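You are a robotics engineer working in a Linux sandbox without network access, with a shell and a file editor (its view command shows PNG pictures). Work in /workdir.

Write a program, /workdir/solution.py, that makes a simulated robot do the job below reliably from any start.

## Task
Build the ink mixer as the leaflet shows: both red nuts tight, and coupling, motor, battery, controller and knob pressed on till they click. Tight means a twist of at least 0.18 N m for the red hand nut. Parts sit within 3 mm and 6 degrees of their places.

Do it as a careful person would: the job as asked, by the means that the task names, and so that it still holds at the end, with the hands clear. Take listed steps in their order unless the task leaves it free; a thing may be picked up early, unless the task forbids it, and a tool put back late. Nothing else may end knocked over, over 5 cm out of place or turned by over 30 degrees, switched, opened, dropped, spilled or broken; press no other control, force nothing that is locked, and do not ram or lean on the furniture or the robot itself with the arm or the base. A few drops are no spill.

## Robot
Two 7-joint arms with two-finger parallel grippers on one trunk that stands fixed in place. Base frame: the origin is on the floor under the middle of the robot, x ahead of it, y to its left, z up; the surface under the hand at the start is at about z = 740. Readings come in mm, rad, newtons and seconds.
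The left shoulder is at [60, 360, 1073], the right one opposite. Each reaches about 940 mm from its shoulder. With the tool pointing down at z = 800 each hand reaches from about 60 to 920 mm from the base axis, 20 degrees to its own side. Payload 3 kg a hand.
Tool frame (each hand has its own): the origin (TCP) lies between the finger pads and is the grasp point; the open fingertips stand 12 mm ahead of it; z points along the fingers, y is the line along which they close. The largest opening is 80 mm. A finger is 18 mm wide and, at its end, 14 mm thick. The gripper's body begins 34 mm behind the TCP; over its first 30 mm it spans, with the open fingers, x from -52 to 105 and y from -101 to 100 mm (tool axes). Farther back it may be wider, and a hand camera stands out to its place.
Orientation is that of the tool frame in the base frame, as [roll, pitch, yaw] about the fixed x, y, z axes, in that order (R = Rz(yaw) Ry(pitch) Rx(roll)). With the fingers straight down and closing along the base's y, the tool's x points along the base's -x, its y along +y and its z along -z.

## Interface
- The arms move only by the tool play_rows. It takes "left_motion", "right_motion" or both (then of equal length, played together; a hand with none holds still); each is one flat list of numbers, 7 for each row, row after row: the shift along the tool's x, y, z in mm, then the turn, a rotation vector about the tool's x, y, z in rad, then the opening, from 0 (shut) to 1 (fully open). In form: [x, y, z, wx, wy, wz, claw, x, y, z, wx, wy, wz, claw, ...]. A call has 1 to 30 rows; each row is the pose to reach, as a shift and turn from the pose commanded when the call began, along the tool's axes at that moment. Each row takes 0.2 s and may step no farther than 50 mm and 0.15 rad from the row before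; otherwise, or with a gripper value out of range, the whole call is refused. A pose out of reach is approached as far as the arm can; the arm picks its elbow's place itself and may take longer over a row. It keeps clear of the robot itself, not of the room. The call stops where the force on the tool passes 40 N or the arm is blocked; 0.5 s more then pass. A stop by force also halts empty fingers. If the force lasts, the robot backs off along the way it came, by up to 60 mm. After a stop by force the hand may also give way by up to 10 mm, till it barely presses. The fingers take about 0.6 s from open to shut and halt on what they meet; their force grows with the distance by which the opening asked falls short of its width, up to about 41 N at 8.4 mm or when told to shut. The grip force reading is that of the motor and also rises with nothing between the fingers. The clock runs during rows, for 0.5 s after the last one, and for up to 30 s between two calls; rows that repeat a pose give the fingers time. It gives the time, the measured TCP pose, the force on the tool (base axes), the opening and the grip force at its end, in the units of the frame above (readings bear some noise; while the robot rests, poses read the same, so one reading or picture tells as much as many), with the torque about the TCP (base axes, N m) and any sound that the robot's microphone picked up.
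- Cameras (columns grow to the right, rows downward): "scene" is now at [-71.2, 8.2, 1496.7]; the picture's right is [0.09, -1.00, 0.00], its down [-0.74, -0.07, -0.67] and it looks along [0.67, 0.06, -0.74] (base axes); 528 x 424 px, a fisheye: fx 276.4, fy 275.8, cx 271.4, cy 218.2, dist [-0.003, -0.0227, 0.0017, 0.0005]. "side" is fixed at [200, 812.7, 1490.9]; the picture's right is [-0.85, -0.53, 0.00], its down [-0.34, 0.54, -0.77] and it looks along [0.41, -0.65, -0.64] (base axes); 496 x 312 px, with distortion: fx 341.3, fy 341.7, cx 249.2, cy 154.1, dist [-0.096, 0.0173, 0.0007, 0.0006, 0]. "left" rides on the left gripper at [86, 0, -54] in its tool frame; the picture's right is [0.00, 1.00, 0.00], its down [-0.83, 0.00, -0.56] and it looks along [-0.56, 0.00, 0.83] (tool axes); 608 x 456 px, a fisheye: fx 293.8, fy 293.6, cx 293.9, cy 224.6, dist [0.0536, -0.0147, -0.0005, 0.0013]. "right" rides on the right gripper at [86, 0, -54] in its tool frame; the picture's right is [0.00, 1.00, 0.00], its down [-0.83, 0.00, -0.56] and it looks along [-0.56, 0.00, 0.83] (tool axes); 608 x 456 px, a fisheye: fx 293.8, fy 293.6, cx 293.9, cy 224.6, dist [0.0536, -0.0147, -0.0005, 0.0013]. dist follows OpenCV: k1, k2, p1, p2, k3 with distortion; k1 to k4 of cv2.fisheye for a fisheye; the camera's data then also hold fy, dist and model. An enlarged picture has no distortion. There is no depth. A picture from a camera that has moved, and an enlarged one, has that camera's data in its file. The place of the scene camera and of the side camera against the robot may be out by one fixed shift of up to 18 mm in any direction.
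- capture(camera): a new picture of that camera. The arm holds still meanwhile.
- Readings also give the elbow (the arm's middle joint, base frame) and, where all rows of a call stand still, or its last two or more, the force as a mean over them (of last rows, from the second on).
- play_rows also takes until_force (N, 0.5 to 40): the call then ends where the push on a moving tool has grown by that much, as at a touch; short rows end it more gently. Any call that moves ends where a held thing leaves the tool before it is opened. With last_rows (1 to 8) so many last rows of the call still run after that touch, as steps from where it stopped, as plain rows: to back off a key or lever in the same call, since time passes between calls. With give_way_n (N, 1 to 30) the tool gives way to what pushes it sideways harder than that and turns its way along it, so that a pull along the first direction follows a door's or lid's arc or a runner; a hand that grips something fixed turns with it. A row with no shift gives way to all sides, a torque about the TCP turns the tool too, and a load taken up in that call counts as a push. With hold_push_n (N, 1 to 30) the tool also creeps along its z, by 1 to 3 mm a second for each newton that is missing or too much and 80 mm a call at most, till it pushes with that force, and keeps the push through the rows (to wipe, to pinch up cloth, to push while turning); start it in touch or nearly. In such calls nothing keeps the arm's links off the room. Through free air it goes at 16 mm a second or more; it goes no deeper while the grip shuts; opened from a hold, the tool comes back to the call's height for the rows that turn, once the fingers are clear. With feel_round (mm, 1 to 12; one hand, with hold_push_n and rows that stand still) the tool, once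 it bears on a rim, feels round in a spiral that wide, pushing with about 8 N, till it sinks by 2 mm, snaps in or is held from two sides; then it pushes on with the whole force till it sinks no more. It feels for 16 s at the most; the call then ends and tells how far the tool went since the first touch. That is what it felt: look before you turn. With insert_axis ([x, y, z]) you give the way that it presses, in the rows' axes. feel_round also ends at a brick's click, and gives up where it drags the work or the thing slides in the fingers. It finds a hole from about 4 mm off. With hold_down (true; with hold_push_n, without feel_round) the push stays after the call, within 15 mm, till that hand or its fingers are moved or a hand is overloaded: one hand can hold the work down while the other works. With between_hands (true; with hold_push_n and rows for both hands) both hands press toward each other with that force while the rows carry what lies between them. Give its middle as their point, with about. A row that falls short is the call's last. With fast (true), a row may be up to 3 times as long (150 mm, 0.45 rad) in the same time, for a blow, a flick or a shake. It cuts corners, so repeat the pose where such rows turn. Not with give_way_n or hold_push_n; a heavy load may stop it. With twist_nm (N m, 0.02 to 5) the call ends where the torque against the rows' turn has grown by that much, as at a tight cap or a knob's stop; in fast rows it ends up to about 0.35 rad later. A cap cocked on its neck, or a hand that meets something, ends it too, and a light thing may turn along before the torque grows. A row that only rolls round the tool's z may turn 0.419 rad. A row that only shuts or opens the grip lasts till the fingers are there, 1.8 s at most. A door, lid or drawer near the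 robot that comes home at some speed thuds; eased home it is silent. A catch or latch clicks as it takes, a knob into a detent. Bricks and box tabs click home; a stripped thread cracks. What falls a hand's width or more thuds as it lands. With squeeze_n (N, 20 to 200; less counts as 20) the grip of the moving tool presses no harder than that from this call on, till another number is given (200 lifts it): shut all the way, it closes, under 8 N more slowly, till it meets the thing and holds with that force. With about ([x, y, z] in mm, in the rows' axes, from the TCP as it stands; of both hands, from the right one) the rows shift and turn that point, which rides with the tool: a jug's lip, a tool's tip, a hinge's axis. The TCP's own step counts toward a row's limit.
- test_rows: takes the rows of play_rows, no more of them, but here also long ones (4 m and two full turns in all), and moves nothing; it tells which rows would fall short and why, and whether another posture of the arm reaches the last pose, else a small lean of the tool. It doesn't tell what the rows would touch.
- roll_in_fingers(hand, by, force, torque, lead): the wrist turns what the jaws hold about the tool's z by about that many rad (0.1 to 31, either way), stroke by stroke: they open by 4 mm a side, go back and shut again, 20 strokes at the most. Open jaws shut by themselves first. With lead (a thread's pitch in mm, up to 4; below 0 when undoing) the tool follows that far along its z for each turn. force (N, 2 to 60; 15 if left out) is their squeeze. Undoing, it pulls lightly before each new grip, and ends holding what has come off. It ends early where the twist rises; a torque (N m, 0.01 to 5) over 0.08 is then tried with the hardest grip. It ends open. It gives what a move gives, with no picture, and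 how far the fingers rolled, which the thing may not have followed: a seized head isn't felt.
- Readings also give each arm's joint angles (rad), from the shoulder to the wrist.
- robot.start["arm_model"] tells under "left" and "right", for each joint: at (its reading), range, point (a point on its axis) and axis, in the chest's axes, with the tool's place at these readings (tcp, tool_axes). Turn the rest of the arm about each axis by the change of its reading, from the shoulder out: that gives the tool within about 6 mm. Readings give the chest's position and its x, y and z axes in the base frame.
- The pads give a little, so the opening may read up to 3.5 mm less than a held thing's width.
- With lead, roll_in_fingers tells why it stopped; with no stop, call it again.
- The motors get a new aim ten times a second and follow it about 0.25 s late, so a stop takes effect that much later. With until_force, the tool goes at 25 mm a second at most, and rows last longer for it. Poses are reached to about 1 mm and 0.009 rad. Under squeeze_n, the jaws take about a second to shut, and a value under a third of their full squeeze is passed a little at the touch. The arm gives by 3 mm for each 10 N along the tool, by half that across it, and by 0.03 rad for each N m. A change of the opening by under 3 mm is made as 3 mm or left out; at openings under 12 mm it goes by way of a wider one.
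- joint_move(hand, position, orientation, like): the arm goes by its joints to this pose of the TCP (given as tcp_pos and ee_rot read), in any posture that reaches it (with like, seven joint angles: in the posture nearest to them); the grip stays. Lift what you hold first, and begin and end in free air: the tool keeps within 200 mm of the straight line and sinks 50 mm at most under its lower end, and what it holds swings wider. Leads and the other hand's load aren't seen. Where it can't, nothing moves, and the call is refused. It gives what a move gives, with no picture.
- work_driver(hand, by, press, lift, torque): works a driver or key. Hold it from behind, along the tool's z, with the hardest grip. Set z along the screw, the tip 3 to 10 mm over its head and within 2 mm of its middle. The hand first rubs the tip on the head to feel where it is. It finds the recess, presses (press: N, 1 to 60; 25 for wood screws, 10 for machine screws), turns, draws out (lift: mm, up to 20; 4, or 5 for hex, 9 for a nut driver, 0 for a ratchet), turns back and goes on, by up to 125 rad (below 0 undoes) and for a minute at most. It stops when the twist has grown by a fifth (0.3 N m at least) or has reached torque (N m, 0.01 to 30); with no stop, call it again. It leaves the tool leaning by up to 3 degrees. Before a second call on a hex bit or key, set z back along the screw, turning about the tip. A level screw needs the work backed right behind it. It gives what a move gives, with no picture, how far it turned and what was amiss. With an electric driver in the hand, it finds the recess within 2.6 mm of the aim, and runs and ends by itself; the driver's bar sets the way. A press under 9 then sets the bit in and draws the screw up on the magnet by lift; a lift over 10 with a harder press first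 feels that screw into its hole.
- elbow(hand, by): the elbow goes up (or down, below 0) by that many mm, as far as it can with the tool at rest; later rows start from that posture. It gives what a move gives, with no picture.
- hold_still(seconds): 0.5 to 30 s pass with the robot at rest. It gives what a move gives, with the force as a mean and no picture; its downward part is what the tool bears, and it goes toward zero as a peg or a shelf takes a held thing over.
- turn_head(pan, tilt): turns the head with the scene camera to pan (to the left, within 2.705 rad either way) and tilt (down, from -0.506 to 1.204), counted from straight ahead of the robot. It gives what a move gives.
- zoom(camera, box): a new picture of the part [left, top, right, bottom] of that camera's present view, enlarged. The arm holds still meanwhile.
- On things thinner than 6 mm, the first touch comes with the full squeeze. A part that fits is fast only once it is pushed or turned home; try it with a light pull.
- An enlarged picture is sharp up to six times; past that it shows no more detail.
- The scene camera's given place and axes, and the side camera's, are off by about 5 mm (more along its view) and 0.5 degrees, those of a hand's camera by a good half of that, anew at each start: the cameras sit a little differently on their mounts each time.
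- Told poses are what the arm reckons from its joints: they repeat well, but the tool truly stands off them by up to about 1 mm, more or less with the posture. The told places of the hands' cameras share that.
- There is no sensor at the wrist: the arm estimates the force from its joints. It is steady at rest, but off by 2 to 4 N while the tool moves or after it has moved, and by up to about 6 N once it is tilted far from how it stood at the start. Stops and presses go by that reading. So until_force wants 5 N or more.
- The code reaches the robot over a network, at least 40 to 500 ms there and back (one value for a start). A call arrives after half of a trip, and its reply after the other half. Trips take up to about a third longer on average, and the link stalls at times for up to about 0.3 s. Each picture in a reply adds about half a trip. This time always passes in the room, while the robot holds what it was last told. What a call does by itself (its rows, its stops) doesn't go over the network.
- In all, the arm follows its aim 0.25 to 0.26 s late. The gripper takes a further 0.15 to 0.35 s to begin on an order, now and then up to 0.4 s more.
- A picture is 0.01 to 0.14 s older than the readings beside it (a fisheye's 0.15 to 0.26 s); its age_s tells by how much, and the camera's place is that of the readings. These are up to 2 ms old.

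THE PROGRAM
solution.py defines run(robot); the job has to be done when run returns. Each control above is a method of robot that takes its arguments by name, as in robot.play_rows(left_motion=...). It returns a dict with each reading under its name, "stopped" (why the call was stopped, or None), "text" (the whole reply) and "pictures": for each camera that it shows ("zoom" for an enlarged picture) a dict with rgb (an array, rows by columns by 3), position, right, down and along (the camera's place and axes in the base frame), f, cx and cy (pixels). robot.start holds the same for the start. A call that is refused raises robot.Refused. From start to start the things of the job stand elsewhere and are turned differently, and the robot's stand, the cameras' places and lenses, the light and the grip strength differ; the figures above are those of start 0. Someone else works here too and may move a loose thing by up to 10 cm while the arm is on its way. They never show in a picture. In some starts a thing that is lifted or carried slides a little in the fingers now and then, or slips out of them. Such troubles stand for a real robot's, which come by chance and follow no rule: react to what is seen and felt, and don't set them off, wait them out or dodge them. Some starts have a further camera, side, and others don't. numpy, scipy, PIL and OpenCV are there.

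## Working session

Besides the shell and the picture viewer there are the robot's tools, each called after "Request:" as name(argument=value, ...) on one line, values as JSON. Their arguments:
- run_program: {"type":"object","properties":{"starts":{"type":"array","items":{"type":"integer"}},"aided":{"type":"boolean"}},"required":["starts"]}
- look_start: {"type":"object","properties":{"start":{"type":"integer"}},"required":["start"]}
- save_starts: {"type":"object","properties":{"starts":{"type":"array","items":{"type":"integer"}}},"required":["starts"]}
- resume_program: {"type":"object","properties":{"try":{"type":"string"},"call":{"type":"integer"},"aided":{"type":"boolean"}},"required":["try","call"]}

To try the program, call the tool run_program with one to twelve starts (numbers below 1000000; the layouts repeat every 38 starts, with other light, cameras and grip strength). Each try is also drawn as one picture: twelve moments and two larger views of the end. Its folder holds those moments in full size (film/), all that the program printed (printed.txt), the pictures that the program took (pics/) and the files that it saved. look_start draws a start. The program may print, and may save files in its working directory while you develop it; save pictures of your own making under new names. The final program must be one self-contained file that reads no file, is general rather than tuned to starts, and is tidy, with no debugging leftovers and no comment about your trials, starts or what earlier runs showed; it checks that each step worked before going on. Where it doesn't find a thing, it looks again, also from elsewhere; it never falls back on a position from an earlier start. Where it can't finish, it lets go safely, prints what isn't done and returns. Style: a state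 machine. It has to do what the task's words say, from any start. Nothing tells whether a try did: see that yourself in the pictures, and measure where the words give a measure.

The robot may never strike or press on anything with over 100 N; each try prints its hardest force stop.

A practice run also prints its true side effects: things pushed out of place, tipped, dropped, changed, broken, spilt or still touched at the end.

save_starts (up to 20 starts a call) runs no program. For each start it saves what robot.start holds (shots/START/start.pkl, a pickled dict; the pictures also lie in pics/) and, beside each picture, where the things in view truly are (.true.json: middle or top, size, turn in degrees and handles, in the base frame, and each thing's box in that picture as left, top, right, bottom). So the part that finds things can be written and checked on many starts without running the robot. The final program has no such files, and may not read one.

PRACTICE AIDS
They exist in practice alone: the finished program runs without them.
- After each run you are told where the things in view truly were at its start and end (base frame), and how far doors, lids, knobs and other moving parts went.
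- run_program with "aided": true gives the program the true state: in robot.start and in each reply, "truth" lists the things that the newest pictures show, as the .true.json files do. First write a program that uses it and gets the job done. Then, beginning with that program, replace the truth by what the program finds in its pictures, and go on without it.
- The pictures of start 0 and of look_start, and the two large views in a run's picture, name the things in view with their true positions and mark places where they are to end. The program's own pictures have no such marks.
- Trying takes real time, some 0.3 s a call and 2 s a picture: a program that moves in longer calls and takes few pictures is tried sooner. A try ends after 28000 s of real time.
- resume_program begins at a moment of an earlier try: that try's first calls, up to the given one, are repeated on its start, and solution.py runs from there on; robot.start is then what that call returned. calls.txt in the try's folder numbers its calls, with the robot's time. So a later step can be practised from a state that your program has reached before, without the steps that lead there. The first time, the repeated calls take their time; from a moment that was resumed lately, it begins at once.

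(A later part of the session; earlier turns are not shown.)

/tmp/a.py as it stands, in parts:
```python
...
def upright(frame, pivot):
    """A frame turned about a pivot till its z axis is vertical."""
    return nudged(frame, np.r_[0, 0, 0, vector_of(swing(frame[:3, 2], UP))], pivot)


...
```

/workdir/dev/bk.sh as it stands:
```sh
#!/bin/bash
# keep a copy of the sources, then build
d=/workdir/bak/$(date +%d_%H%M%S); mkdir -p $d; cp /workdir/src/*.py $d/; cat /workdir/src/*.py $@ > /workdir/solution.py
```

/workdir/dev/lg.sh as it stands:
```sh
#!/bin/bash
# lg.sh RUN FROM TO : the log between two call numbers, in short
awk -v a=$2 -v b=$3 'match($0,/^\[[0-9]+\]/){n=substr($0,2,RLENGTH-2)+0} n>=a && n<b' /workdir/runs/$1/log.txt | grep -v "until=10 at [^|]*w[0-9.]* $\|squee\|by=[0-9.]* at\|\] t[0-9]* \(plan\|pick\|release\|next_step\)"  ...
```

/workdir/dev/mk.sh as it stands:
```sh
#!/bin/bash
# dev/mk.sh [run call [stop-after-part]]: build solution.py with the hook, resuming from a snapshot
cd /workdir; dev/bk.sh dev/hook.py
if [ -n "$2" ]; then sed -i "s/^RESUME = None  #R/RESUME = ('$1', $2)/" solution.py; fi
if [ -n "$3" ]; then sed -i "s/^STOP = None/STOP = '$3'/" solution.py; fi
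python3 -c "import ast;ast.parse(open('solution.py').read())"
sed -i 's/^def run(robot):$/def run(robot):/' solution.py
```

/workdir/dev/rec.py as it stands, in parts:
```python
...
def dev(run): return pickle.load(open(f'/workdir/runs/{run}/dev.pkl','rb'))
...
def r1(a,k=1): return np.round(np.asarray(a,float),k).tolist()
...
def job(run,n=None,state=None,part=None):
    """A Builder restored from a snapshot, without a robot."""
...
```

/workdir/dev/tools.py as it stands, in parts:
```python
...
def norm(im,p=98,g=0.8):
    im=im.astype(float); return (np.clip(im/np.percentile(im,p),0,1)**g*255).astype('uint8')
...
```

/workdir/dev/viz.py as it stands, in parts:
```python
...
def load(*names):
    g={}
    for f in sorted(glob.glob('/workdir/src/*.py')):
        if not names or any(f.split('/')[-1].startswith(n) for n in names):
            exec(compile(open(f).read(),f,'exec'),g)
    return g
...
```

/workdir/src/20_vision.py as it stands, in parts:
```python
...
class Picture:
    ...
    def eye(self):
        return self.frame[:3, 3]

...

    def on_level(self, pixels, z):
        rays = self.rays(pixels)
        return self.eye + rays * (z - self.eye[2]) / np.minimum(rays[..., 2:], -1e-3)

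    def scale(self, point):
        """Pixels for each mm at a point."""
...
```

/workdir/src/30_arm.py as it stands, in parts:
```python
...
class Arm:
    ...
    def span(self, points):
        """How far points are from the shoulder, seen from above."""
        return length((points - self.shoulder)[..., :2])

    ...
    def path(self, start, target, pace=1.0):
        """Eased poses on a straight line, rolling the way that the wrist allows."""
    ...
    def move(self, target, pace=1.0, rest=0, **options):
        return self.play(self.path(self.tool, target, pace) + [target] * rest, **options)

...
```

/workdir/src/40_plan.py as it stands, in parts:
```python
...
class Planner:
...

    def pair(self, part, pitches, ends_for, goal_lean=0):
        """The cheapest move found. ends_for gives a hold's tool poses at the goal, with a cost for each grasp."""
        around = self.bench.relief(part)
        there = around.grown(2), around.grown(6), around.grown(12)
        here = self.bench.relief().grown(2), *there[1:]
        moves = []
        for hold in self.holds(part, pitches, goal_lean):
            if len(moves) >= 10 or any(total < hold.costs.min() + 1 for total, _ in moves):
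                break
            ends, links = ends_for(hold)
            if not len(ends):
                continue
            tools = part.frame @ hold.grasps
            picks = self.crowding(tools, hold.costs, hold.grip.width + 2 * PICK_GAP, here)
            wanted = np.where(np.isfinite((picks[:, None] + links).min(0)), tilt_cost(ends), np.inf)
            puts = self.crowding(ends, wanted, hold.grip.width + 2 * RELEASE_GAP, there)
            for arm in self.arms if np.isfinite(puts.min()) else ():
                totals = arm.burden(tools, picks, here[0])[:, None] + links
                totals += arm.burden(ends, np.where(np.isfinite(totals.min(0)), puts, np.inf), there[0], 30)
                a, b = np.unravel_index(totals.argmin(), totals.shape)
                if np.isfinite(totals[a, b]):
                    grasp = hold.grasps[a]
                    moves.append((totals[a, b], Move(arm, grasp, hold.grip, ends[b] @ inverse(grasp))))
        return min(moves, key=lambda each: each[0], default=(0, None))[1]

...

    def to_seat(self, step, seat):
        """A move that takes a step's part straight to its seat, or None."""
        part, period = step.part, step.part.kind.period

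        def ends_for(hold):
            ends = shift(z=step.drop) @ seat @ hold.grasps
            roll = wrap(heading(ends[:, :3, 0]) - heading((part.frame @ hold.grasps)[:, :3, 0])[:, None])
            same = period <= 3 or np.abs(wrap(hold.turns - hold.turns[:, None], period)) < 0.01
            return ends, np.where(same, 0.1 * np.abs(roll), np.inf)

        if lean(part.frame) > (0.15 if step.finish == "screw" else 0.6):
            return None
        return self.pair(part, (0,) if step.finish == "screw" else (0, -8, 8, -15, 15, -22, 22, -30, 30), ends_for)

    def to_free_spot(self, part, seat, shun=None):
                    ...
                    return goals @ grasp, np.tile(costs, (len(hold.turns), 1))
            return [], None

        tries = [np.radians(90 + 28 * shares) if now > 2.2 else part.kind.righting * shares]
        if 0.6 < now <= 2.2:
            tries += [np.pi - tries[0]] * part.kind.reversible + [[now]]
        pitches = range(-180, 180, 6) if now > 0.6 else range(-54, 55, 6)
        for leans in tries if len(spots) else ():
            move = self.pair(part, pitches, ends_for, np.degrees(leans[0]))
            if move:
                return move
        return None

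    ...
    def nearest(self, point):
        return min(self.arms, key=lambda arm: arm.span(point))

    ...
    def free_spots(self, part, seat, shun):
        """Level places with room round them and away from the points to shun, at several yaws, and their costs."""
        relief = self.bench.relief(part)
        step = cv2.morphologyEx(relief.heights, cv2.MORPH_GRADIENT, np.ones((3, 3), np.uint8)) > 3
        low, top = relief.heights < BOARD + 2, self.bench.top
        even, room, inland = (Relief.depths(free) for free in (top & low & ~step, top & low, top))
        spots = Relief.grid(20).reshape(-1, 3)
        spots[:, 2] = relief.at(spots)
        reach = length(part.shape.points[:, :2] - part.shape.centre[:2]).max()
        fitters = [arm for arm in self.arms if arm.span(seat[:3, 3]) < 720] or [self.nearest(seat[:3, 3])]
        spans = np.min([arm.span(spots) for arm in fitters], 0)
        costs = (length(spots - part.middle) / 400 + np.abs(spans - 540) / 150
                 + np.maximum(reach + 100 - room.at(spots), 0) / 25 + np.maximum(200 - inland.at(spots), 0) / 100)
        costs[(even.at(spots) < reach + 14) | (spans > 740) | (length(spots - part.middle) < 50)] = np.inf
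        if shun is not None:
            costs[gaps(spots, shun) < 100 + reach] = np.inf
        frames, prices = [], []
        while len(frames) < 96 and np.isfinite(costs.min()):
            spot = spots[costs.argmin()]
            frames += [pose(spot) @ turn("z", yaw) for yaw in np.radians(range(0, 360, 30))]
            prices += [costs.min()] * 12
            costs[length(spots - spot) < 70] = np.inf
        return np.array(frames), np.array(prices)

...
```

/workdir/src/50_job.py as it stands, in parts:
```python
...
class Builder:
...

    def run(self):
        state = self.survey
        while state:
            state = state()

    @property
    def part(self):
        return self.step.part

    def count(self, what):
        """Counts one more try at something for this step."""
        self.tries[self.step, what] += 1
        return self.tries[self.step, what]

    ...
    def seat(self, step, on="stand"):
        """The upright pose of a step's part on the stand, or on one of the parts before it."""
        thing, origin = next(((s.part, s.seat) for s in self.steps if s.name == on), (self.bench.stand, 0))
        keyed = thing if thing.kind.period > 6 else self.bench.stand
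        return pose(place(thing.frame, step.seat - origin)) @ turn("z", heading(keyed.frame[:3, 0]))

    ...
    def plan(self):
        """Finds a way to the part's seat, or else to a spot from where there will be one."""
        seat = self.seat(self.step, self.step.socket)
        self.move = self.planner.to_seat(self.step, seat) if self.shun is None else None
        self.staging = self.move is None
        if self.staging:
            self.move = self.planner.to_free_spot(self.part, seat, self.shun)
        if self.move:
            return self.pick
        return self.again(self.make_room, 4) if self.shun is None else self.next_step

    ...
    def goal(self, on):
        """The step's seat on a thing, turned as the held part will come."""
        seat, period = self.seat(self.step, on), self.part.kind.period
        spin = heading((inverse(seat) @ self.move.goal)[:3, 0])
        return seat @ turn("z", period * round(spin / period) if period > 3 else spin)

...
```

```bash
cd /workdir && cat > dev/nuts.py <<'EOF'
import glob, re, pickle, numpy as np, os
rows = []
for d in sorted(glob.glob('/workdir/runs/0[2-9]*_start*')):
    if not os.path.exists(d + '/dev.pkl') or int(os.path.basename(d)[:3]) < 23: continue
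    try: post = pickle.load(open(d + '/dev.pkl', 'rb')).get('post')
    except Exception as e: continue
    if not post: continue
    i = 0
    while i < len(post):
        if post[i][1] == 'roll_in_fingers' and i:
            j = i
            while j < len(post) and post[j][1] == 'roll_in_fingers': j += 1
            p0 = np.array(post[i - 1][5]); side = post[i][2]; sh = np.array([60, 360 if side == 'left' else -360])
            drift = max(np.linalg.norm(np.array(p[5])[:2] - p0[:2]) for p in post[i:j])
            rows.append((np.linalg.norm(p0[:2] - sh), drift, os.path.basename(d), post[i][0], side, np.round(post[i - 1][3], 2).tolist(), [round(p[3][6], 1) for p in post[i:j]], np.round(post[j - 1][3], 2).tolist()))
            i = j
        else: i += 1
rows.sort()
for r in rows: print("%4.0f %5.1f %s #%d %s %s %s %s" % (r[0], r[1], r[2], r[3], r[4][0], r[5], r[6], r[7] if r[1] > 3 else ""))
EOF
python3 dev/nuts.py
```

```text
 431   0.5 024_start42 #299 l [0.33, 0.02, 0.05, 2.63, -0.02, 0.49, -0.92] [-3.2, -3.2, -0.8] 
 455   0.6 034_start150 #294 l [-0.67, 0.21, 1.06, 2.54, -0.39, 0.51, 0.48] [-3.5, -3.5, -2.3] 
 473   1.3 023_start64 #340 l [-0.01, 0.14, 0.3, 2.49, -0.07, 0.51, -0.96] [-3.7, -3.7, -1.2] 
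 478   0.9 028_start135 #314 l [0.33, 0.15, 0.18, 2.47, -0.06, 0.53, 0.45] [-3.3, -3.6, -2.3] 
 483   1.5 031_start142 #316 l [-0.32, 0.17, 0.4, 2.46, -0.15, 0.53, -1.36] [-3.6, -3.6, -0.9] 
 492   1.9 034_start147 #292 l [-0.48, 0.24, 0.7, 2.42, -0.29, 0.55, -1.09] [-3.6, -3.7, -1.0] 
 503   1.2 031_start137 #307 l [-0.63, 0.31, 0.84, 2.37, -0.42, 0.59, -1.12] [-3.6, -3.6, -0.8] 
 506   1.3 031_start144 #281 l [-0.02, 0.21, 0.25, 2.38, -0.1, 0.56, -1.49] [-3.6, -3.6, -2.0] 
 508   1.6 023_start39 #339 l [0.1, 0.22, 0.15, 2.37, -0.04, 0.56, -1.52] [-3.6, -3.6, -0.9] 
 519   1.2 028_start117 #358 l [-0.13, 0.25, 0.26, 2.34, -0.14, 0.56, -1.81] [-3.6, -3.6, -1.2] 
 521   1.0 025_start91 #466 l [-0.07, 0.26, 0.34, 2.33, -0.16, 0.58, -1.66] [-3.6, -3.6, -1.1] 
 534   1.6 023_start39 #309 l [0.08, 0.31, 0.45, 2.27, -0.26, 0.61, -1.07] [-3.6, -3.5, -0.6] 
 551   1.3 034_start147 #325 l [0.04, 0.35, 0.46, 2.22, -0.24, 0.61, -0.87] [-3.6, -3.6, -0.4] 
 554   0.8 035_start148 #401 l [-0.15, 0.38, 0.59, 2.2, -0.36, 0.64, -0.36] [-3.5, -3.5, -2.0] 
 561   0.6 034_start149 #265 l [-0.09, 0.4, 0.59, 2.17, -0.36, 0.65, -0.65] [-3.4, -3.4, -0.8] 
 565   0.9 024_start60 #486 l [0.14, 0.34, 0.16, 2.18, -0.09, 0.61, -0.71] [-3.6, -3.5, -1.3] 
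 567   0.9 023_start64 #365 l [0.09, 0.39, 0.44, 2.15, -0.28, 0.66, -0.6] [-3.5, -3.5, -1.2] 
 577   0.7 036_start181 #305 l [0.35, 0.38, -0.03, 2.12, 0.02, 0.65, 0.05] [-3.6, -3.6, -2.3] 
 580   0.7 024_start42 #270 l [0.7, 0.4, -0.34, 2.1, 0.21, 0.68, -0.07] [-3.6, -3.5, -2.3] 
 585   1.3 026_start122 #373 l [0.34, 0.39, -0.06, 2.09, 0.05, 0.67, -1.2] [-3.6, -3.6, -1.1] 
 589   1.9 036_start166 #391 l [0.49, 0.4, -0.13, 2.08, 0.11, 0.65, -1.37] [-3.5, -3.5, -0.3] 
 591   1.9 036_start166 #378 l [0.35, 0.42, 0.02, 2.07, -0.02, 0.66, -1.12] [2.1, 2.1, 2.1] 
 591   0.9 028_start133 #301 l [-0.19, 0.48, 0.59, 2.05, -0.4, 0.72, -0.99] [-3.4, -3.5, -0.6] 
 593   1.0 024_start51 #293 l [-0.04, 0.46, 0.46, 2.05, -0.3, 0.71, 0.62] [-3.5, -3.5, -1.1] 
 597   0.5 028_start134 #287 l [-0.15, 0.5, 0.56, 2.02, -0.38, 0.74, 0.61] [-3.5, -3.4, -3.0] 
 603   1.1 034_start150 #323 l [-0.12, 0.5, 0.54, 2.01, -0.37, 0.72, -0.66] [-3.4, -3.5, -0.3] 
 609   1.1 034_start146 #276 l [0.18, 0.45, -0.01, 2.0, 0.03, 0.7, -1.48] [-3.6, -3.5, -0.9] 
 610   0.7 025_start83 #256 r [0.26, 0.49, 0.41, 1.98, -0.29, 0.73, -0.41] [2.1, 2.1, -0.4] 
 610   1.1 036_start161 #332 l [0.29, 0.45, 0.06, 2.0, -0.02, 0.7, -1.2] [-3.5, -3.5, -0.6] 
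 613   1.2 031_start141 #310 r [0.04, 0.52, 0.48, 1.96, -0.36, 0.76, -0.68] [2.1, 2.1, -0.3] 
 618   1.3 026_start126 #244 r [0.71, 0.47, 0.03, 1.96, -0.01, 0.72, 0.67] [2.1, 2.1, 0.2] 
 618   0.5 025_start91 #439 r [0.91, 0.47, -0.12, 1.96, 0.09, 0.7, -0.37] [2.1, 2.1, -0.7] 
 620   0.7 036_start176 #307 r [0.24, 0.52, 0.48, 1.95, -0.35, 0.73, -0.17] [2.1, 2.1, -0.7] 
 620   2.0 036_start170 #370 r [0.29, 0.51, 0.39, 1.94, -0.28, 0.74, -0.75] [2.1, 2.1, 1.1] 
 625   0.5 024_start60 #292 r [0.86, 0.49, -0.12, 1.94, 0.09, 0.71, -0.34] [2.1, 2.1, -0.8] 
 625   0.8 024_start51 #320 r [1.09, 0.5, -0.21, 1.92, 0.16, 0.75, -0.28] [2.1, 2.1, -0.6] 
 625   0.9 036_start177 #358 r [0.69, 0.5, 0.22, 1.92, -0.17, 0.74, -1.23] [2.1, 2.1, 1.3, -1.7] 
 627   0.9 031_start141 #281 l [0.27, 0.5, 0.21, 1.92, -0.17, 0.74, -1.15] [-3.5, -3.5, -0.6] 
 629   0.8 028_start124 #287 l [0.04, 0.52, 0.38, 1.92, -0.29, 0.73, 0.63] [-3.5, -3.4, -2.4] 
 630   0.4 023_start40 #363 r [0.56, 0.52, 0.28, 1.92, -0.2, 0.73, -0.07] [2.1, 2.1, -0.6] 
 630   0.6 026_start130 #256 r [0.11, 0.61, 0.65, 1.89, -0.52, 0.8, -1.82] [2.1, 2.1, 0.5] 
 632   1.1 024_start63 #351 r [0.8, 0.51, 0.1, 1.9, -0.06, 0.73, -1.31] [2.1, 2.1, 1.2] 
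 634   1.7 028_start124 #317 r [0.58, 0.53, 0.26, 1.88, -0.19, 0.76, -0.17] [2.1, 2.1, -2.6] 
 635   1.3 034_start145 #271 r [0.6, 0.53, 0.18, 1.86, -0.09, 0.79, 0.91] [2.1, 2.1, 0.0] 
 638   0.9 024_start55 #309 r [0.81, 0.53, -0.08, 1.86, 0.09, 0.76, 0.85] [2.1, 2.1, 0.4] 
 639   1.1 026_start119 #282 r [0.3, 0.58, 0.51, 1.86, -0.39, 0.8, -1.91] [2.1, 2.1, 1.6] 
 640   0.8 024_start75 #268 l [0.25, 0.52, 0.2, 1.86, -0.14, 0.78, 1.0] [-3.4, -3.4, -1.5] 
 640   1.3 028_start134 #258 r [0.22, 0.69, 0.74, 1.83, -0.6, 0.86, -1.85] [2.1, 2.1, 0.4] 
 641   0.9 028_start133 #329 r [0.26, 0.55, 0.34, 1.87, -0.24, 0.76, -0.77] [2.1, 2.1, -0.3] 
 642   0.9 036_start166 #419 r [0.18, 0.59, 0.44, 1.84, -0.34, 0.79, -0.69] [2.1, 2.1, -0.6] 
 643   0.9 034_start146 #312 l [0.22, 0.54, 0.2, 1.85, -0.15, 0.77, -0.07] [-3.4, -3.4, -2.5] 
 643   0.5 031_start144 #313 r [0.34, 0.6, 0.5, 1.79, -0.39, 0.89, -0.3] [2.1, 2.1, 0.5] 
 644   1.3 023_start52 #503 r [0.27, 0.56, 0.34, 1.84, -0.27, 0.78, -0.69] [2.1, 2.1, -0.7] 
 646   2.3 023_start52 #491 r [0.42, 0.56, 0.18, 1.84, -0.14, 0.75, -0.46] [-3.4, -3.4, -3.5] 
 647   0.6 024_start75 #293 r [0.46, 0.54, 0.03, 1.84, -0.01, 0.75, 0.02] [2.1, 2.1, -1.4] 
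 648   3.7 023_start52 #473 r [0.57, 0.55, 0.02, 1.83, -0.02, 0.76, -0.85] [2.1, 2.1, -0.7] [0.38, 0.57, 0.22, 1.84, -0.17, 0.76, -0.71]
 650   0.5 026_start125 #298 r [0.08, 0.66, 0.64, 1.81, -0.49, 0.83, -0.64] [2.1, 2.1, -0.7] 
 656   0.5 031_start137 #277 r [0.74, 0.56, 0.02, 1.81, 0.0, 0.76, -0.74] [2.1, 2.1, -1.0] 
 660   1.2 026_start122 #343 l [0.17, 0.61, 0.36, 1.77, -0.28, 0.81, -0.78] [-3.3, -3.3, -2.2] 
 669   1.0 035_start148 #373 r [0.3, 0.62, 0.27, 1.74, -0.18, 0.81, -1.44] [2.0, 2.0, 0.6] 
 671   1.6 034_start145 #303 l [0.22, 0.62, 0.26, 1.72, -0.21, 0.82, -0.55] [-3.4, -3.4, -1.7] 
 677   1.1 036_start161 #365 l [0.37, 0.63, 0.21, 1.7, -0.15, 0.82, -0.93] [-3.4, -3.4, -0.4] 
 678   4.6 028_start123 #314 r [0.33, 0.64, 0.25, 1.7, -0.18, 0.82, -1.06] [2.0, 2.0, -0.4] [0.32, 0.64, 0.26, 1.71, -0.21, 0.81, -0.43]
 680   1.2 026_start119 #308 l [0.16, 0.67, 0.37, 1.68, -0.3, 0.85, -0.62] [-3.4, -3.4, -0.2] 
 683   0.5 028_start117 #386 r [0.43, 0.71, 0.5, 1.66, -0.43, 0.87, -2.13] [2.1, 2.1, 0.3] 
 692   0.6 026_start125 #254 l [-0.09, 0.75, 0.56, 1.61, -0.47, 0.92, -1.95] [-3.4, -3.5, -1.6] 
 698   0.9 024_start55 #341 l [0.2, 0.71, 0.33, 1.6, -0.29, 0.87, 0.47] [-3.4, -3.4, -2.3] 
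 700   1.5 026_start132 #345 r [0.76, 0.68, 0.07, 1.57, -0.09, 0.91, -1.14] [-0.9, -0.9, -0.9, -0.9, -0.9, -0.9] 
 701   1.7 036_start181 #381 r [0.93, 0.68, 0.03, 1.59, -0.03, 0.85, 0.18] [2.0, 2.1, 0.1] 
 702   1.0 036_start176 #277 l [0.33, 0.7, 0.17, 1.57, -0.14, 0.88, 0.57] [-3.3, -3.3, -1.9] 
 710   0.9 031_start142 #347 r [0.46, 0.79, 0.48, 1.5, -0.42, 0.96, -0.51] [2.0, 2.0, -1.0] 
 712   0.9 026_start130 #310 l [0.08, 0.82, 0.55, 1.49, -0.48, 0.97, -0.56] [-3.4, -3.4, -0.2] 
 718   0.7 036_start170 #343 r [0.64, 0.75, 0.22, 1.49, -0.18, 0.91, -0.71] [1.9, 1.9, -1.0] 
 731   1.0 028_start135 #285 r [0.26, 0.89, 0.59, 1.39, -0.54, 1.02, -2.06] [2.0, 2.0, 0.8] 
 737  18.0 036_start166 #307 r [0.65, 0.81, 0.12, 1.37, -0.1, 0.96, -0.72] [1.9, 2.0, 1.2] [0.78, 0.83, -0.02, 1.36, 0.02, 0.94, 1.24]
 738   0.7 025_start83 #285 r [0.79, 0.8, -0.04, 1.38, 0.04, 0.94, -0.14] [1.9, 1.9, -0.8] 
 738   0.6 023_start40 #337 r [0.87, 0.83, -0.28, 1.37, 0.23, 0.96, 0.58] [2.0, 1.9, 0.2] 
 740   0.4 026_start126 #268 r [0.61, 0.83, 0.01, 1.33, -0.01, 0.99, -0.49] [1.9, 1.9, -0.9] 
 748  10.6 036_start177 #297 r [0.73, 0.86, 0.03, 1.27, -0.02, 1.02, 0.61] [1.8, 1.8, -0.8] [0.51, 0.88, 0.35, 1.31, -0.32, 1.02, -0.79]
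 749   1.4 023_start52 #290 r [0.77, 0.86, -0.03, 1.28, 0.02, 1.01, -0.75] [2.0, 1.8, -2.1, -2.0] 
 750   0.9 028_start123 #286 r [0.6, 0.86, 0.19, 1.29, -0.16, 1.0, -0.91] [1.9, 1.9, -0.1] 
 750   0.9 024_start63 #321 r [0.8, 0.87, -0.06, 1.25, 0.07, 1.04, 0.57] [1.9, 1.8, -0.1] 
 760   0.6 034_start149 #296 r [0.78, 0.89, 0.18, 1.22, -0.14, 1.03, -0.77] [1.9, 1.9, -1.2] 
```

```bash
cd /workdir && cat > /tmp/e.py <<'EOF'
def sub(p, a, b):
    s = open(p).read(); assert s.count(a) == 1, (p, a, s.count(a)); open(p, 'w').write(s.replace(a, b))
P = 'src/40_plan.py'
sub(P, "    def pair(self, part, pitches, ends_for, goal_lean=0):", "    def pair(self, part, arms, pitches, ends_for, goal_lean=0):")
sub(P, "for arm in self.arms if np.isfinite(puts.min()) else ():", "for arm in arms if np.isfinite(puts.min()) else ():")
sub(P, '''    def to_seat(self, step, seat):
        """A move that takes a step's part straight to its seat, or None."""
''', '''    def fitters(self, seat):
        """The arms that reach a seat with ease, or else the nearest one."""
        return [arm for arm in self.arms if arm.span(seat[:3, 3]) < 720] or [self.nearest(seat[:3, 3])]

    def to_seat(self, step, seat, stretch):
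        """A move that takes a step's part straight to its seat, or None.

        A nut is turned from straight above, and by an outstretched arm only if stretch allows it.
        """
''')
sub(P, '''        return self.pair(part, (0,) if step.finish == "screw" else (0, -8, 8, -15, 15, -22, 22, -30, 30), ends_for)
''', '''        if step.finish == "screw":
            return self.pair(part, self.arms if stretch else self.fitters(seat), (0,), ends_for)
        return self.pair(part, self.arms, (0, -8, 8, -15, 15, -22, 22, -30, 30), ends_for)
''')
sub(P, "move = self.pair(part, pitches, ends_for, np.degrees(leans[0]))", "move = self.pair(part, self.arms, pitches, ends_for, np.degrees(leans[0]))")
sub(P, '''        fitters = [arm for arm in self.arms if arm.span(seat[:3, 3]) < 720] or [self.nearest(seat[:3, 3])]
        spans = np.min([arm.span(spots) for arm in fitters], 0)
''', '''        spans = np.min([arm.span(spots) for arm in self.fitters(seat)], 0)
''')
P = 'src/50_job.py'
sub(P, '''        seat = self.seat(self.step, self.step.socket)
        self.move = self.planner.to_seat(self.step, seat) if self.shun is None else None
''', '''        seat, stretch = self.seat(self.step, self.step.socket), self.tries[self.step, "plan"] > 3
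        self.move = self.planner.to_seat(self.step, seat, stretch) if self.shun is None else None
''')
EOF
python3 /tmp/e.py && grep -n "to_seat\|\.pair(" src/*.py dev/*.py | cut -c1-170; cat dev/p3.py; cat dev/rec.py | head -40
```

```text
src/40_plan.py:112:    def to_seat(self, step, seat, stretch):
src/40_plan.py:128:            return self.pair(part, self.arms if stretch else self.fitters(seat), (0,), ends_for)
src/40_plan.py:129:        return self.pair(part, self.arms, (0, -8, 8, -15, 15, -22, 22, -30, 30), ends_for)
src/40_plan.py:162:            move = self.pair(part, self.arms, pitches, ends_for, np.degrees(leans[0]))
src/50_job.py:155:        self.move = self.planner.to_seat(self.step, seat, stretch) if self.shun is None else None
dev/m11.py:29:            m=Pl.to_seat(s,seat)
from rec import *
import time
J=job(sys.argv[1],int(sys.argv[2]),'plan'); t=time.time(); s=J.plan(); print(s.__name__,time.time()-t); t=time.time()
if s.__name__=='make_room':
    s=J.make_room(); print(s.__name__,J.part.name,r1(J.part.middle),time.time()-t); t=time.time()
    s=J.plan(); print(s.__name__,r1(J.move.goal[:3,3]),time.time()-t)
from viz import *
import functools
@functools.lru_cache(None)
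def index(run):
    return [(f, json.load(open(f))) for f in sorted(glob.glob(f'/workdir/runs/{run}/pics/*.json')) if not f.endswith('true.json')]
def dev(run): return pickle.load(open(f'/workdir/runs/{run}/dev.pkl','rb'))
def picture(run, p, camera=None):
    raw=p['raw']
    f=min(index(run), key=lambda e: np.abs(np.array(e[1]['position'])-raw['position']).sum()+abs(e[1]['f']-raw['f'])+abs(e[1]['cx']-raw['cx'])+100*abs(e[1].get('age_s',0)-raw.get('age_s',0)))[0]
    if camera is None:
        camera=Camera(); camera.mount,camera.grey=p['mount'],p['grey']
    pic=Picture({**raw,'rgb':np.array(Image.open(f[:-5]+'.png').convert('RGB'))},camera,list(zip((FINGER,FINGER,PALM),p['blinds'])))
    pic.n=p['n']; return pic
def bench_of(d):
    parts=[Thing(p['name']) for p in d['parts']]
    for p,v in zip(parts,d['parts']): p.__dict__.update(v)
    B=Bench(parts); B.clutter,B.top,B.stand.frame=d['clutter'],d['top'],d['stand']; B.fixtures=[Thing(*t) for t in d['fix']]
    return B
def r1(a,k=1): return np.round(np.asarray(a,float),k).tolist()
import types
def job(run,n=None,state=None,part=None):
    """A Builder restored from a snapshot, without a robot."""
    d=dev(run); J=Builder(types.SimpleNamespace(start=d['first']))
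    s=[s for s in d['snaps'] if (n is None or s['n']==n) and (state is None or s['state']==state) and (part is None or s['part'] is not None and s['bench']['parts'][s['part']]['name']==part)][0]
    B,b,A=J.bench,s['bench'],J.planner.arms
    B.clutter,B.top,B.stand.frame=b['clutter'],b['top'],b['stand']; B.fixtures=[Thing(*t) for t in b['fix']]
    for p,v in zip(B.parts,b['parts']): p.__dict__.update(v)
    for a,v in zip(A,s['arms']): a.camera.mount,a.camera.grey,a.opening=v
    J.step=None if s['step'] is None else J.steps[s['step']]; J.shun=s.get('shun'); J.planner.failed=s.get('failed',[])
    J.hold=s['hold']; J.arm=None if s['arm'] is None else A[s['arm']]
    if s['move']: J.move=Move(A[s['move'][0]],s['move'][1],types.SimpleNamespace(**s['move'][2]),s['move'][3])
    return J
def topview(B,extra=()):
    h=B.relief().heights; im=cv2.applyColorMap((np.clip((h-740)/130,0,1)**.5*255).astype('uint8'),cv2.COLORMAP_TURBO)[...,::-1].copy(); im[~B.top]//=3
    for P in extra:
        for x,y in zip(*Relief.cells(np.asarray(P))): cv2.circle(im,(int(y),int(x)),1,(255,255,255),-1)
    return im[::-1,::-1][60:,80:]
def shots(run,ns,size=300,half=None,bare=True,key='after'):
    """Crops of the recorded pictures at some call numbers, with the part's fit."""
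    ims=[]
```

```bash
cd /workdir/dev && cat > p4.py <<'EOF'
from rec import *
import time
for run, n in [('036_start166',307),('036_start177',297),('028_start135',285),('025_start83',285),('026_start126',268),('028_start123',286),('034_start149',296),('024_start63',321),('023_start40',337)]:
    d = dev(run); m = max(s['n'] for s in d['snaps'] if s['state']=='plan' and s['n']<n)
    J = job(run, m, 'plan'); out = [run, r1(J.part.middle,0)]
    for k in range(4):
        t=time.time(); s = J.plan()
        if not J.move: out.append('NOPLAN'); break
        out.append(('STAGE' if J.staging else 'SEAT', J.move.arm.side, r1(J.move.goal[:2,3],0), round(time.time()-t,1)))
        if not J.staging: break
        J.part.frame = upright(J.move.goal, J.move.goal[:3,3])
    print(*out)
EOF
timeout 550 python3 p4.py
```

```text
036_start166 [649.0, -146.0, 758.0] ('SEAT', 'left', [600.0, 142.0], 0.2)
036_start177 [681.0, -123.0, 758.0] ('SEAT', 'left', [606.0, 151.0], 0.1)
028_start135 [602.0, -203.0, 758.0] ('SEAT', 'left', [625.0, 105.0], 0.1)
025_start83 [550.0, -101.0, 750.0] ('SEAT', 'left', [592.0, 153.0], 0.1)
026_start126 [630.0, -430.0, 749.0] ('STAGE', 'right', [420.0, -130.0], 0.6) ('SEAT', 'left', [665.0, 67.0], 0.1)
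028_start123 [559.0, -235.0, 757.0] ('SEAT', 'left', [616.0, 145.0], 0.1)
034_start149 [521.0, -1.0, 757.0] ('SEAT', 'left', [527.0, 238.0], 0.1)
024_start63 [681.0, -124.0, 758.0] ('SEAT', 'left', [603.0, 157.0], 0.1)
023_start40 [593.0, -374.0, 749.0] ('STAGE', 'right', [480.0, -150.0], 0.6) ('SEAT', 'left', [642.0, 94.0], 0.1)
```

```bash
cd /workdir && dev/mk.sh 036_start177 276 coupling
```

```text
(no output)
```

Request:
resume_program(try="036_start177", call=276)

```text
start 177: the program ran to its end; ended at 1219 s after 85 calls; force stops 0; side effects: none; picture: runs/037_start177/film.png
truly, at the start (base frame, mm): mixer stand middle [774.0, 141.0, 801.0], turned 178.0 degrees; mixing beaker middle [757.0, 637.0, 779.0], turned 127.0 degrees; stirring paddle middle [747.0, 531.0, 806.0], turned 108.0 degrees; splash lid middle [856.0, 340.0, 756.0], turned -128.0 degrees; spacer tube middle [833.0, 545.0, 792.0], turned -148.0 degrees; spacer tube middle [747.0, 455.0, 792.0], turned 85.0 degrees; mixer bridge middle [850.0, -92.0, 756.0], turned -91.0 degrees; shaft bush middle [883.0, 593.0, 756.0], turned 52.0 degrees; red hand nut middle [643.0, 28.0, 757.0], turned 59.0 degrees; red hand nut middle [681.0, -123.0, 757.0], turned 124.0 degrees; drive coupling middle [614.0, 566.0, 757.0], turned 130.0 degrees; mixer motor middle [673.0, 345.0, 772.0], turned 87.0 degrees; battery pack middle [795.0, -275.0, 761.0], turned -43.0 degrees; speed controller middle [737.0, -128.0, 763.0], turned -63.0 degrees; speed knob middle [630.0, -274.0, 753.0], turned 64.0 degrees; mixer parts board middle [775.0, -116.0, 744.0], turned -91.0 degrees
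truly, at the end (base frame, mm): mixer stand middle [532.0, 138.0, 801.0], turned -171.0 degrees; mixing beaker middle [543.0, 140.0, 789.0], turned 46.0 degrees; stirring paddle middle [542.0, 141.0, 816.0], turned 114.0 degrees; splash lid middle [543.0, 140.0, 826.0], turned -134.0 degrees; spacer tube middle [458.0, 127.0, 798.0], turned -155.0 degrees; spacer tube middle [606.0, 150.0, 798.0], turned 78.0 degrees; mixer bridge middle [532.0, 138.0, 850.0], turned -171.0 degrees; shaft bush middle [543.0, 140.0, 852.0], turned -156.0 degrees; red hand nut middle [458.0, 127.0, 861.0], turned 52.0 degrees; red hand nut middle [606.0, 150.0, 861.0], turned 112.0 degrees; drive coupling middle [542.0, 141.0, 872.0], turned 129.0 degrees; mixer motor middle [729.0, 375.0, 772.0], turned 28.0 degrees; battery pack middle [795.0, -275.0, 761.0], turned -43.0 degrees; speed controller middle [737.0, -128.0, 763.0], turned -63.0 degrees; speed knob middle [630.0, -274.0, 753.0], turned 64.0 degrees; yellow t-shirt middle [524.0, -533.0, 772.0], its own corners (two of the hem, then the upper outer ends) [[520.0, -454.0, 741.0], [528.0, -526.0, 741.0], [426.0, -582.0, 741.0], [601.0, -478.0, 741.0]], the middle of its top edge [502.0, -617.0, 745.0], 21% lying open
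```

```bash
cd /workdir && dev/lg.sh 037_start177 276 370 200; dev/bk.sh; cp solution.py /tmp/final_v1.py; wc -l solution.py; grep -n "print\|open(\|pickle\|#" solution.py; awk 'length > 120' solution.py | wc -l; python3 - <<'EOF'
import ast, re
src = open('/workdir/solution.py').read(); t = ast.parse(src)
names = [n.name for n in ast.walk(t) if isinstance(n, (ast.FunctionDef, ast.ClassDef))]
names += [x.id for n in t.body if isinstance(n, ast.Assign) for tg in n.targets for x in ast.walk(tg) if isinstance(x, ast.Name)]
names += [a.asname or a.name for n in t.body if isinstance(n, (ast.Import, ast.ImportFrom)) for a in n.names]
print("unused:", [n for n in set(names) if len(re.findall(r"\b%s\b" % n, src)) < 2])
for f in ast.walk(t):
    if isinstance(f, ast.FunctionDef):
        st = {x.id for x in ast.walk(f) if isinstance(x, ast.Name) and isinstance(x.ctx, ast.Store)} | {a.arg for a in f.args.args}
        ld = {x.id for x in ast.walk(f) if isinstance(x, ast.Name) and isinstance(x.ctx, ast.Load)}
        if st - ld - {'_', 'self', 'cls'}: print(f.name, st - ld)
EOF
```

```text
[276] t682 locate nut
recognise [280, 282] [680.6, -123.4, 748.2] L0.0 sh0.82 ev119 sc0.60 rival [680.9, -123.3, 772.4] L178.8 sh0.47 ev24 sc0.34
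SEAT left w28 z14 tilt 0->0 lean 0->0 to [606.0, 151.0]
[291] t728 carry nut
measure_hold [294] True sh0.79 d[-1.5, 0.2, 0.0] rot[0.0, -4.0, -0.0]
track_mixer [294] True sh0.81 d[-0.0, 0.8, 0.1] rot[3.0, 1.0, -0.0]
[294] t733 insert nut
#296 l until=7 at [604.1, 150.1, 877.3] F[3.0, -0.0, 2.0] w27.7 row 2: TOUCH
#297 l hold_=10 feel_=4 at [605.7, 150.9, 873.8] F[1.0, 1.0, 2.0] w27.7 went: [1.4, 0.6, -3.5] | row 3: SANK
#298 l until=7 at [605.6, 150.9, 873.8] F[2.0, 1.0, 1.0] w27.7 row 1: TOUCH
[298] t744 screw nut
#299 l by=31 lead=1.25 torqu=0.3 at [605.9, 150.5, 870.3] F[2.0, 1.0, -0.0] w44.0 fingers rolled: 20.071 | strokes: 7
#300 l by=31 lead=1.25 torqu=0.3 at [605.8, 150.4, 867.0] F[1.0, 1.0, -1.0] w43.3 fingers rolled: 15.708 | strokes: 6
#301 l by=31 lead=1.25 torqu=0.3 at [605.9, 150.6, 866.9] F[2.0, 2.0, -0.0] w42.2 fingers rolled: 2.339 | strokes: 4 | stopped: TWIST
[303] t912 check nut
track_mixer [305, 307] True sh0.74 d[0.3, -0.7, -0.5] rot[-2.0, -5.0, 3.0]
seat error [-0.2, 0.0, -0.4] [605.7, 150.6, 852.0] L0.0 sh0.74 ev95 sc0.54 fast
[307] t920 locate nut
recognise [310, 312] [641.9, 28.3, 748.2] L0.0 sh0.78 ev105 sc0.56 rival [642.0, 28.8, 772.5] L178.3 sh0.50 ev41 sc0.36
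SEAT right w28 z14 tilt 0->0 lean 0->0 to [457.0, 127.0]
[321] t960 carry nut
measure_hold [324] True sh0.79 d[-0.7, 0.2, 0.8] rot[-1.0, 3.0, -0.0]
track_mixer [324] True sh0.83 d[0.0, 0.1, 0.4] rot[1.0, 1.0, -4.0]
[324] t964 insert nut
#326 r until=7 at [458.1, 127.2, 873.4] F[1.0, 0.0, 0.0] w27.7 row 2: TOUCH
#327 r hold_=10 feel_=4 at [458.1, 127.2, 873.4] F[1.0, -1.0, 2.0] w27.7 went: [0.0, 0.0, 0.0] | row 3: SANK
#328 r until=7 at [458.1, 127.2, 873.4] F[1.0, 0.0, 0.0] w27.7 row 1: TOUCH
[328] t977 screw nut
#329 r by=31 lead=1.25 torqu=0.3 at [458.2, 126.7, 870.4] F[1.0, -1.0, 1.0] w44.0 fingers rolled: 19.373 | strokes: 7
#330 r by=31 lead=1.25 torqu=0.3 at [458.2, 127.3, 867.1] F[0.0, 0.0, 0.0] w44.0 fingers rolled: 15.708 | strokes: 6
#331 r by=31 lead=1.25 torqu=0.3 at [458.4, 126.9, 866.8] F[0.0, -1.0, 0.0] w43.2 fingers rolled: 2.356 | strokes: 4 | stopped: TWIST
[333] t1144 check nut
track_mixer [335, 337] True sh0.79 d[0.1, -0.1, -0.2] rot[-3.0, -1.0, 3.0]
seat error [-0.2, 0.5, 0.1] [457.8, 126.8, 852.5] L0.0 sh0.77 ev104 sc0.57 fast
[337] t1156 locate coupling
recognise [341, 343] [613.1, 566.3, 748.9] L0.0 sh0.80 ev117 sc0.43 rival [612.9, 566.1, 761.3] L177.9 sh0.45 ev18 sc0.29
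SEAT left w24 z13 tilt 0->0 lean 0->0 to [542.0, 141.0]
[349] t1190 carry coupling
measure_hold [352] True sh0.90 d[-0.1, 0.1, -0.3] rot[2.0, 15.0, 0.0]
track_mixer [352] True sh0.76 d[-0.4, 0.1, 0.3] rot[0.0, 2.0, 1.0]
[352] t1196 insert coupling
#354 l until=7 at [542.4, 140.9, 883.5] F[2.0, -1.0, -2.0] w23.2 row 2: TOUCH
[354] t1200 press coupling
#355 l until=30 at [542.3, 140.5, 874.6] F[2.0, -0.0, 3.0] w23.2 heard: snap | row 23: TOUCH
[357] t1208 check coupling
track_mixer [359, 361] True sh0.73 d[0.0, 0.0, -0.3] rot[4.0, -3.0, 1.0]
seat error [0.1, 0.1, -0.2] [541.5, 140.7, 862.5] L0.0 sh0.78 ev111 sc0.55 fast
2213 solution.py
24:# ------------------------------------------------------------------ poses
113:# ------------------------------------------------------------------ shapes
324:# ------------------------------------------------------------------ the parts
480:# ------------------------------------------------------------------ pictures and fitting
836:# ------------------------------------------------------------------ the bench
897:        return grey_dilation(coarse, footprint=squares > 0, structure=np.sqrt(np.abs(squares)))
1132:# ------------------------------------------------------------------ arms
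1410:# ------------------------------------------------------------------ planning
1671:# ------------------------------------------------------------------ looking
1770:# ------------------------------------------------------------------ the job
1821:    # -------------------------------------------------------------- getting ready
1901:    # -------------------------------------------------------------- fetching a part
1984:    # -------------------------------------------------------------- carrying a part
2053:    # -------------------------------------------------------------- fitting a part
2184:    # -------------------------------------------------------------- ending
2204:        print("Not done:", ", ".join(step.name for step in self.steps if not step.part.fitted))
0
unused: ['on_level']
```

```bash
cd /workdir && cat > /tmp/e.py <<'EOF'
def sub(p, a, b):
    s = open(p).read(); assert s.count(a) == 1, (p, a, s.count(a)); open(p, 'w').write(s.replace(a, b))
sub('src/20_vision.py', '''    def on_level(self, pixels, z):
        rays = self.rays(pixels)
        return self.eye + rays * (z - self.eye[2]) / np.minimum(rays[..., 2:], -1e-3)

''', '')
P = 'src/50_job.py'
sub(P, '''    def run(self):
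        state = self.survey
        while state:
            state = state()
''', '''    def run(self):
        """Works through the states. If a reckoning fails, the hands are still emptied and taken away."""
        try:
            self.follow(self.survey)
        except (ValueError, IndexError, cv2.error) as fault:
            print("Cannot go on:", fault)
            self.follow(self.give_up)

    @staticmethod
    def follow(state):
        while state:
            state = state()
''')
EOF
python3 /tmp/e.py && dev/bk.sh && python3 -c "import ast;ast.parse(open('solution.py').read())" && python3 -c "import solution; print('ok')" && cp solution.py /workdir/bak/final_v2.py && md5sum solution.py && tail -n 25 solution.py
```

```text
ok
6d7b9b10ba1094e674d6c41f09e10a75  solution.py
        if self.count("review") > 12:
            return self.give_up
        peak = max(bench.mixer, key=lambda thing: thing.points[:, 2].max())
        pictures = self.scout.tour(self.planner.nearest(peak.middle), peak, 3, 200, 60)
        if not (bench.track_mixer(pictures) or bench.track_mixer(pictures, doubted=tops)):
            return self.review if self.scout.find_mixer() else self.give_up
        for part in tops:
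            seen = appraise(part.kind, part.frame, pictures, bench.others(part), reaches=(2, 1))
            part.fitted = seen.views < 0.8 or seen.share > 0.4 and length((seen.frame - part.frame)[:3, 3]) < 2.5
        self.doubtful = False
        return self.next_step

    def give_up(self):
        if self.hold is not None and self.holding:
            self.lay(self.origin)
        print("Not done:", ", ".join(step.name for step in self.steps if not step.part.fitted))
        return self.finish

    def finish(self):
        self.scout.call_up(None)
        return None


def run(robot):
    Builder(robot).run()
```

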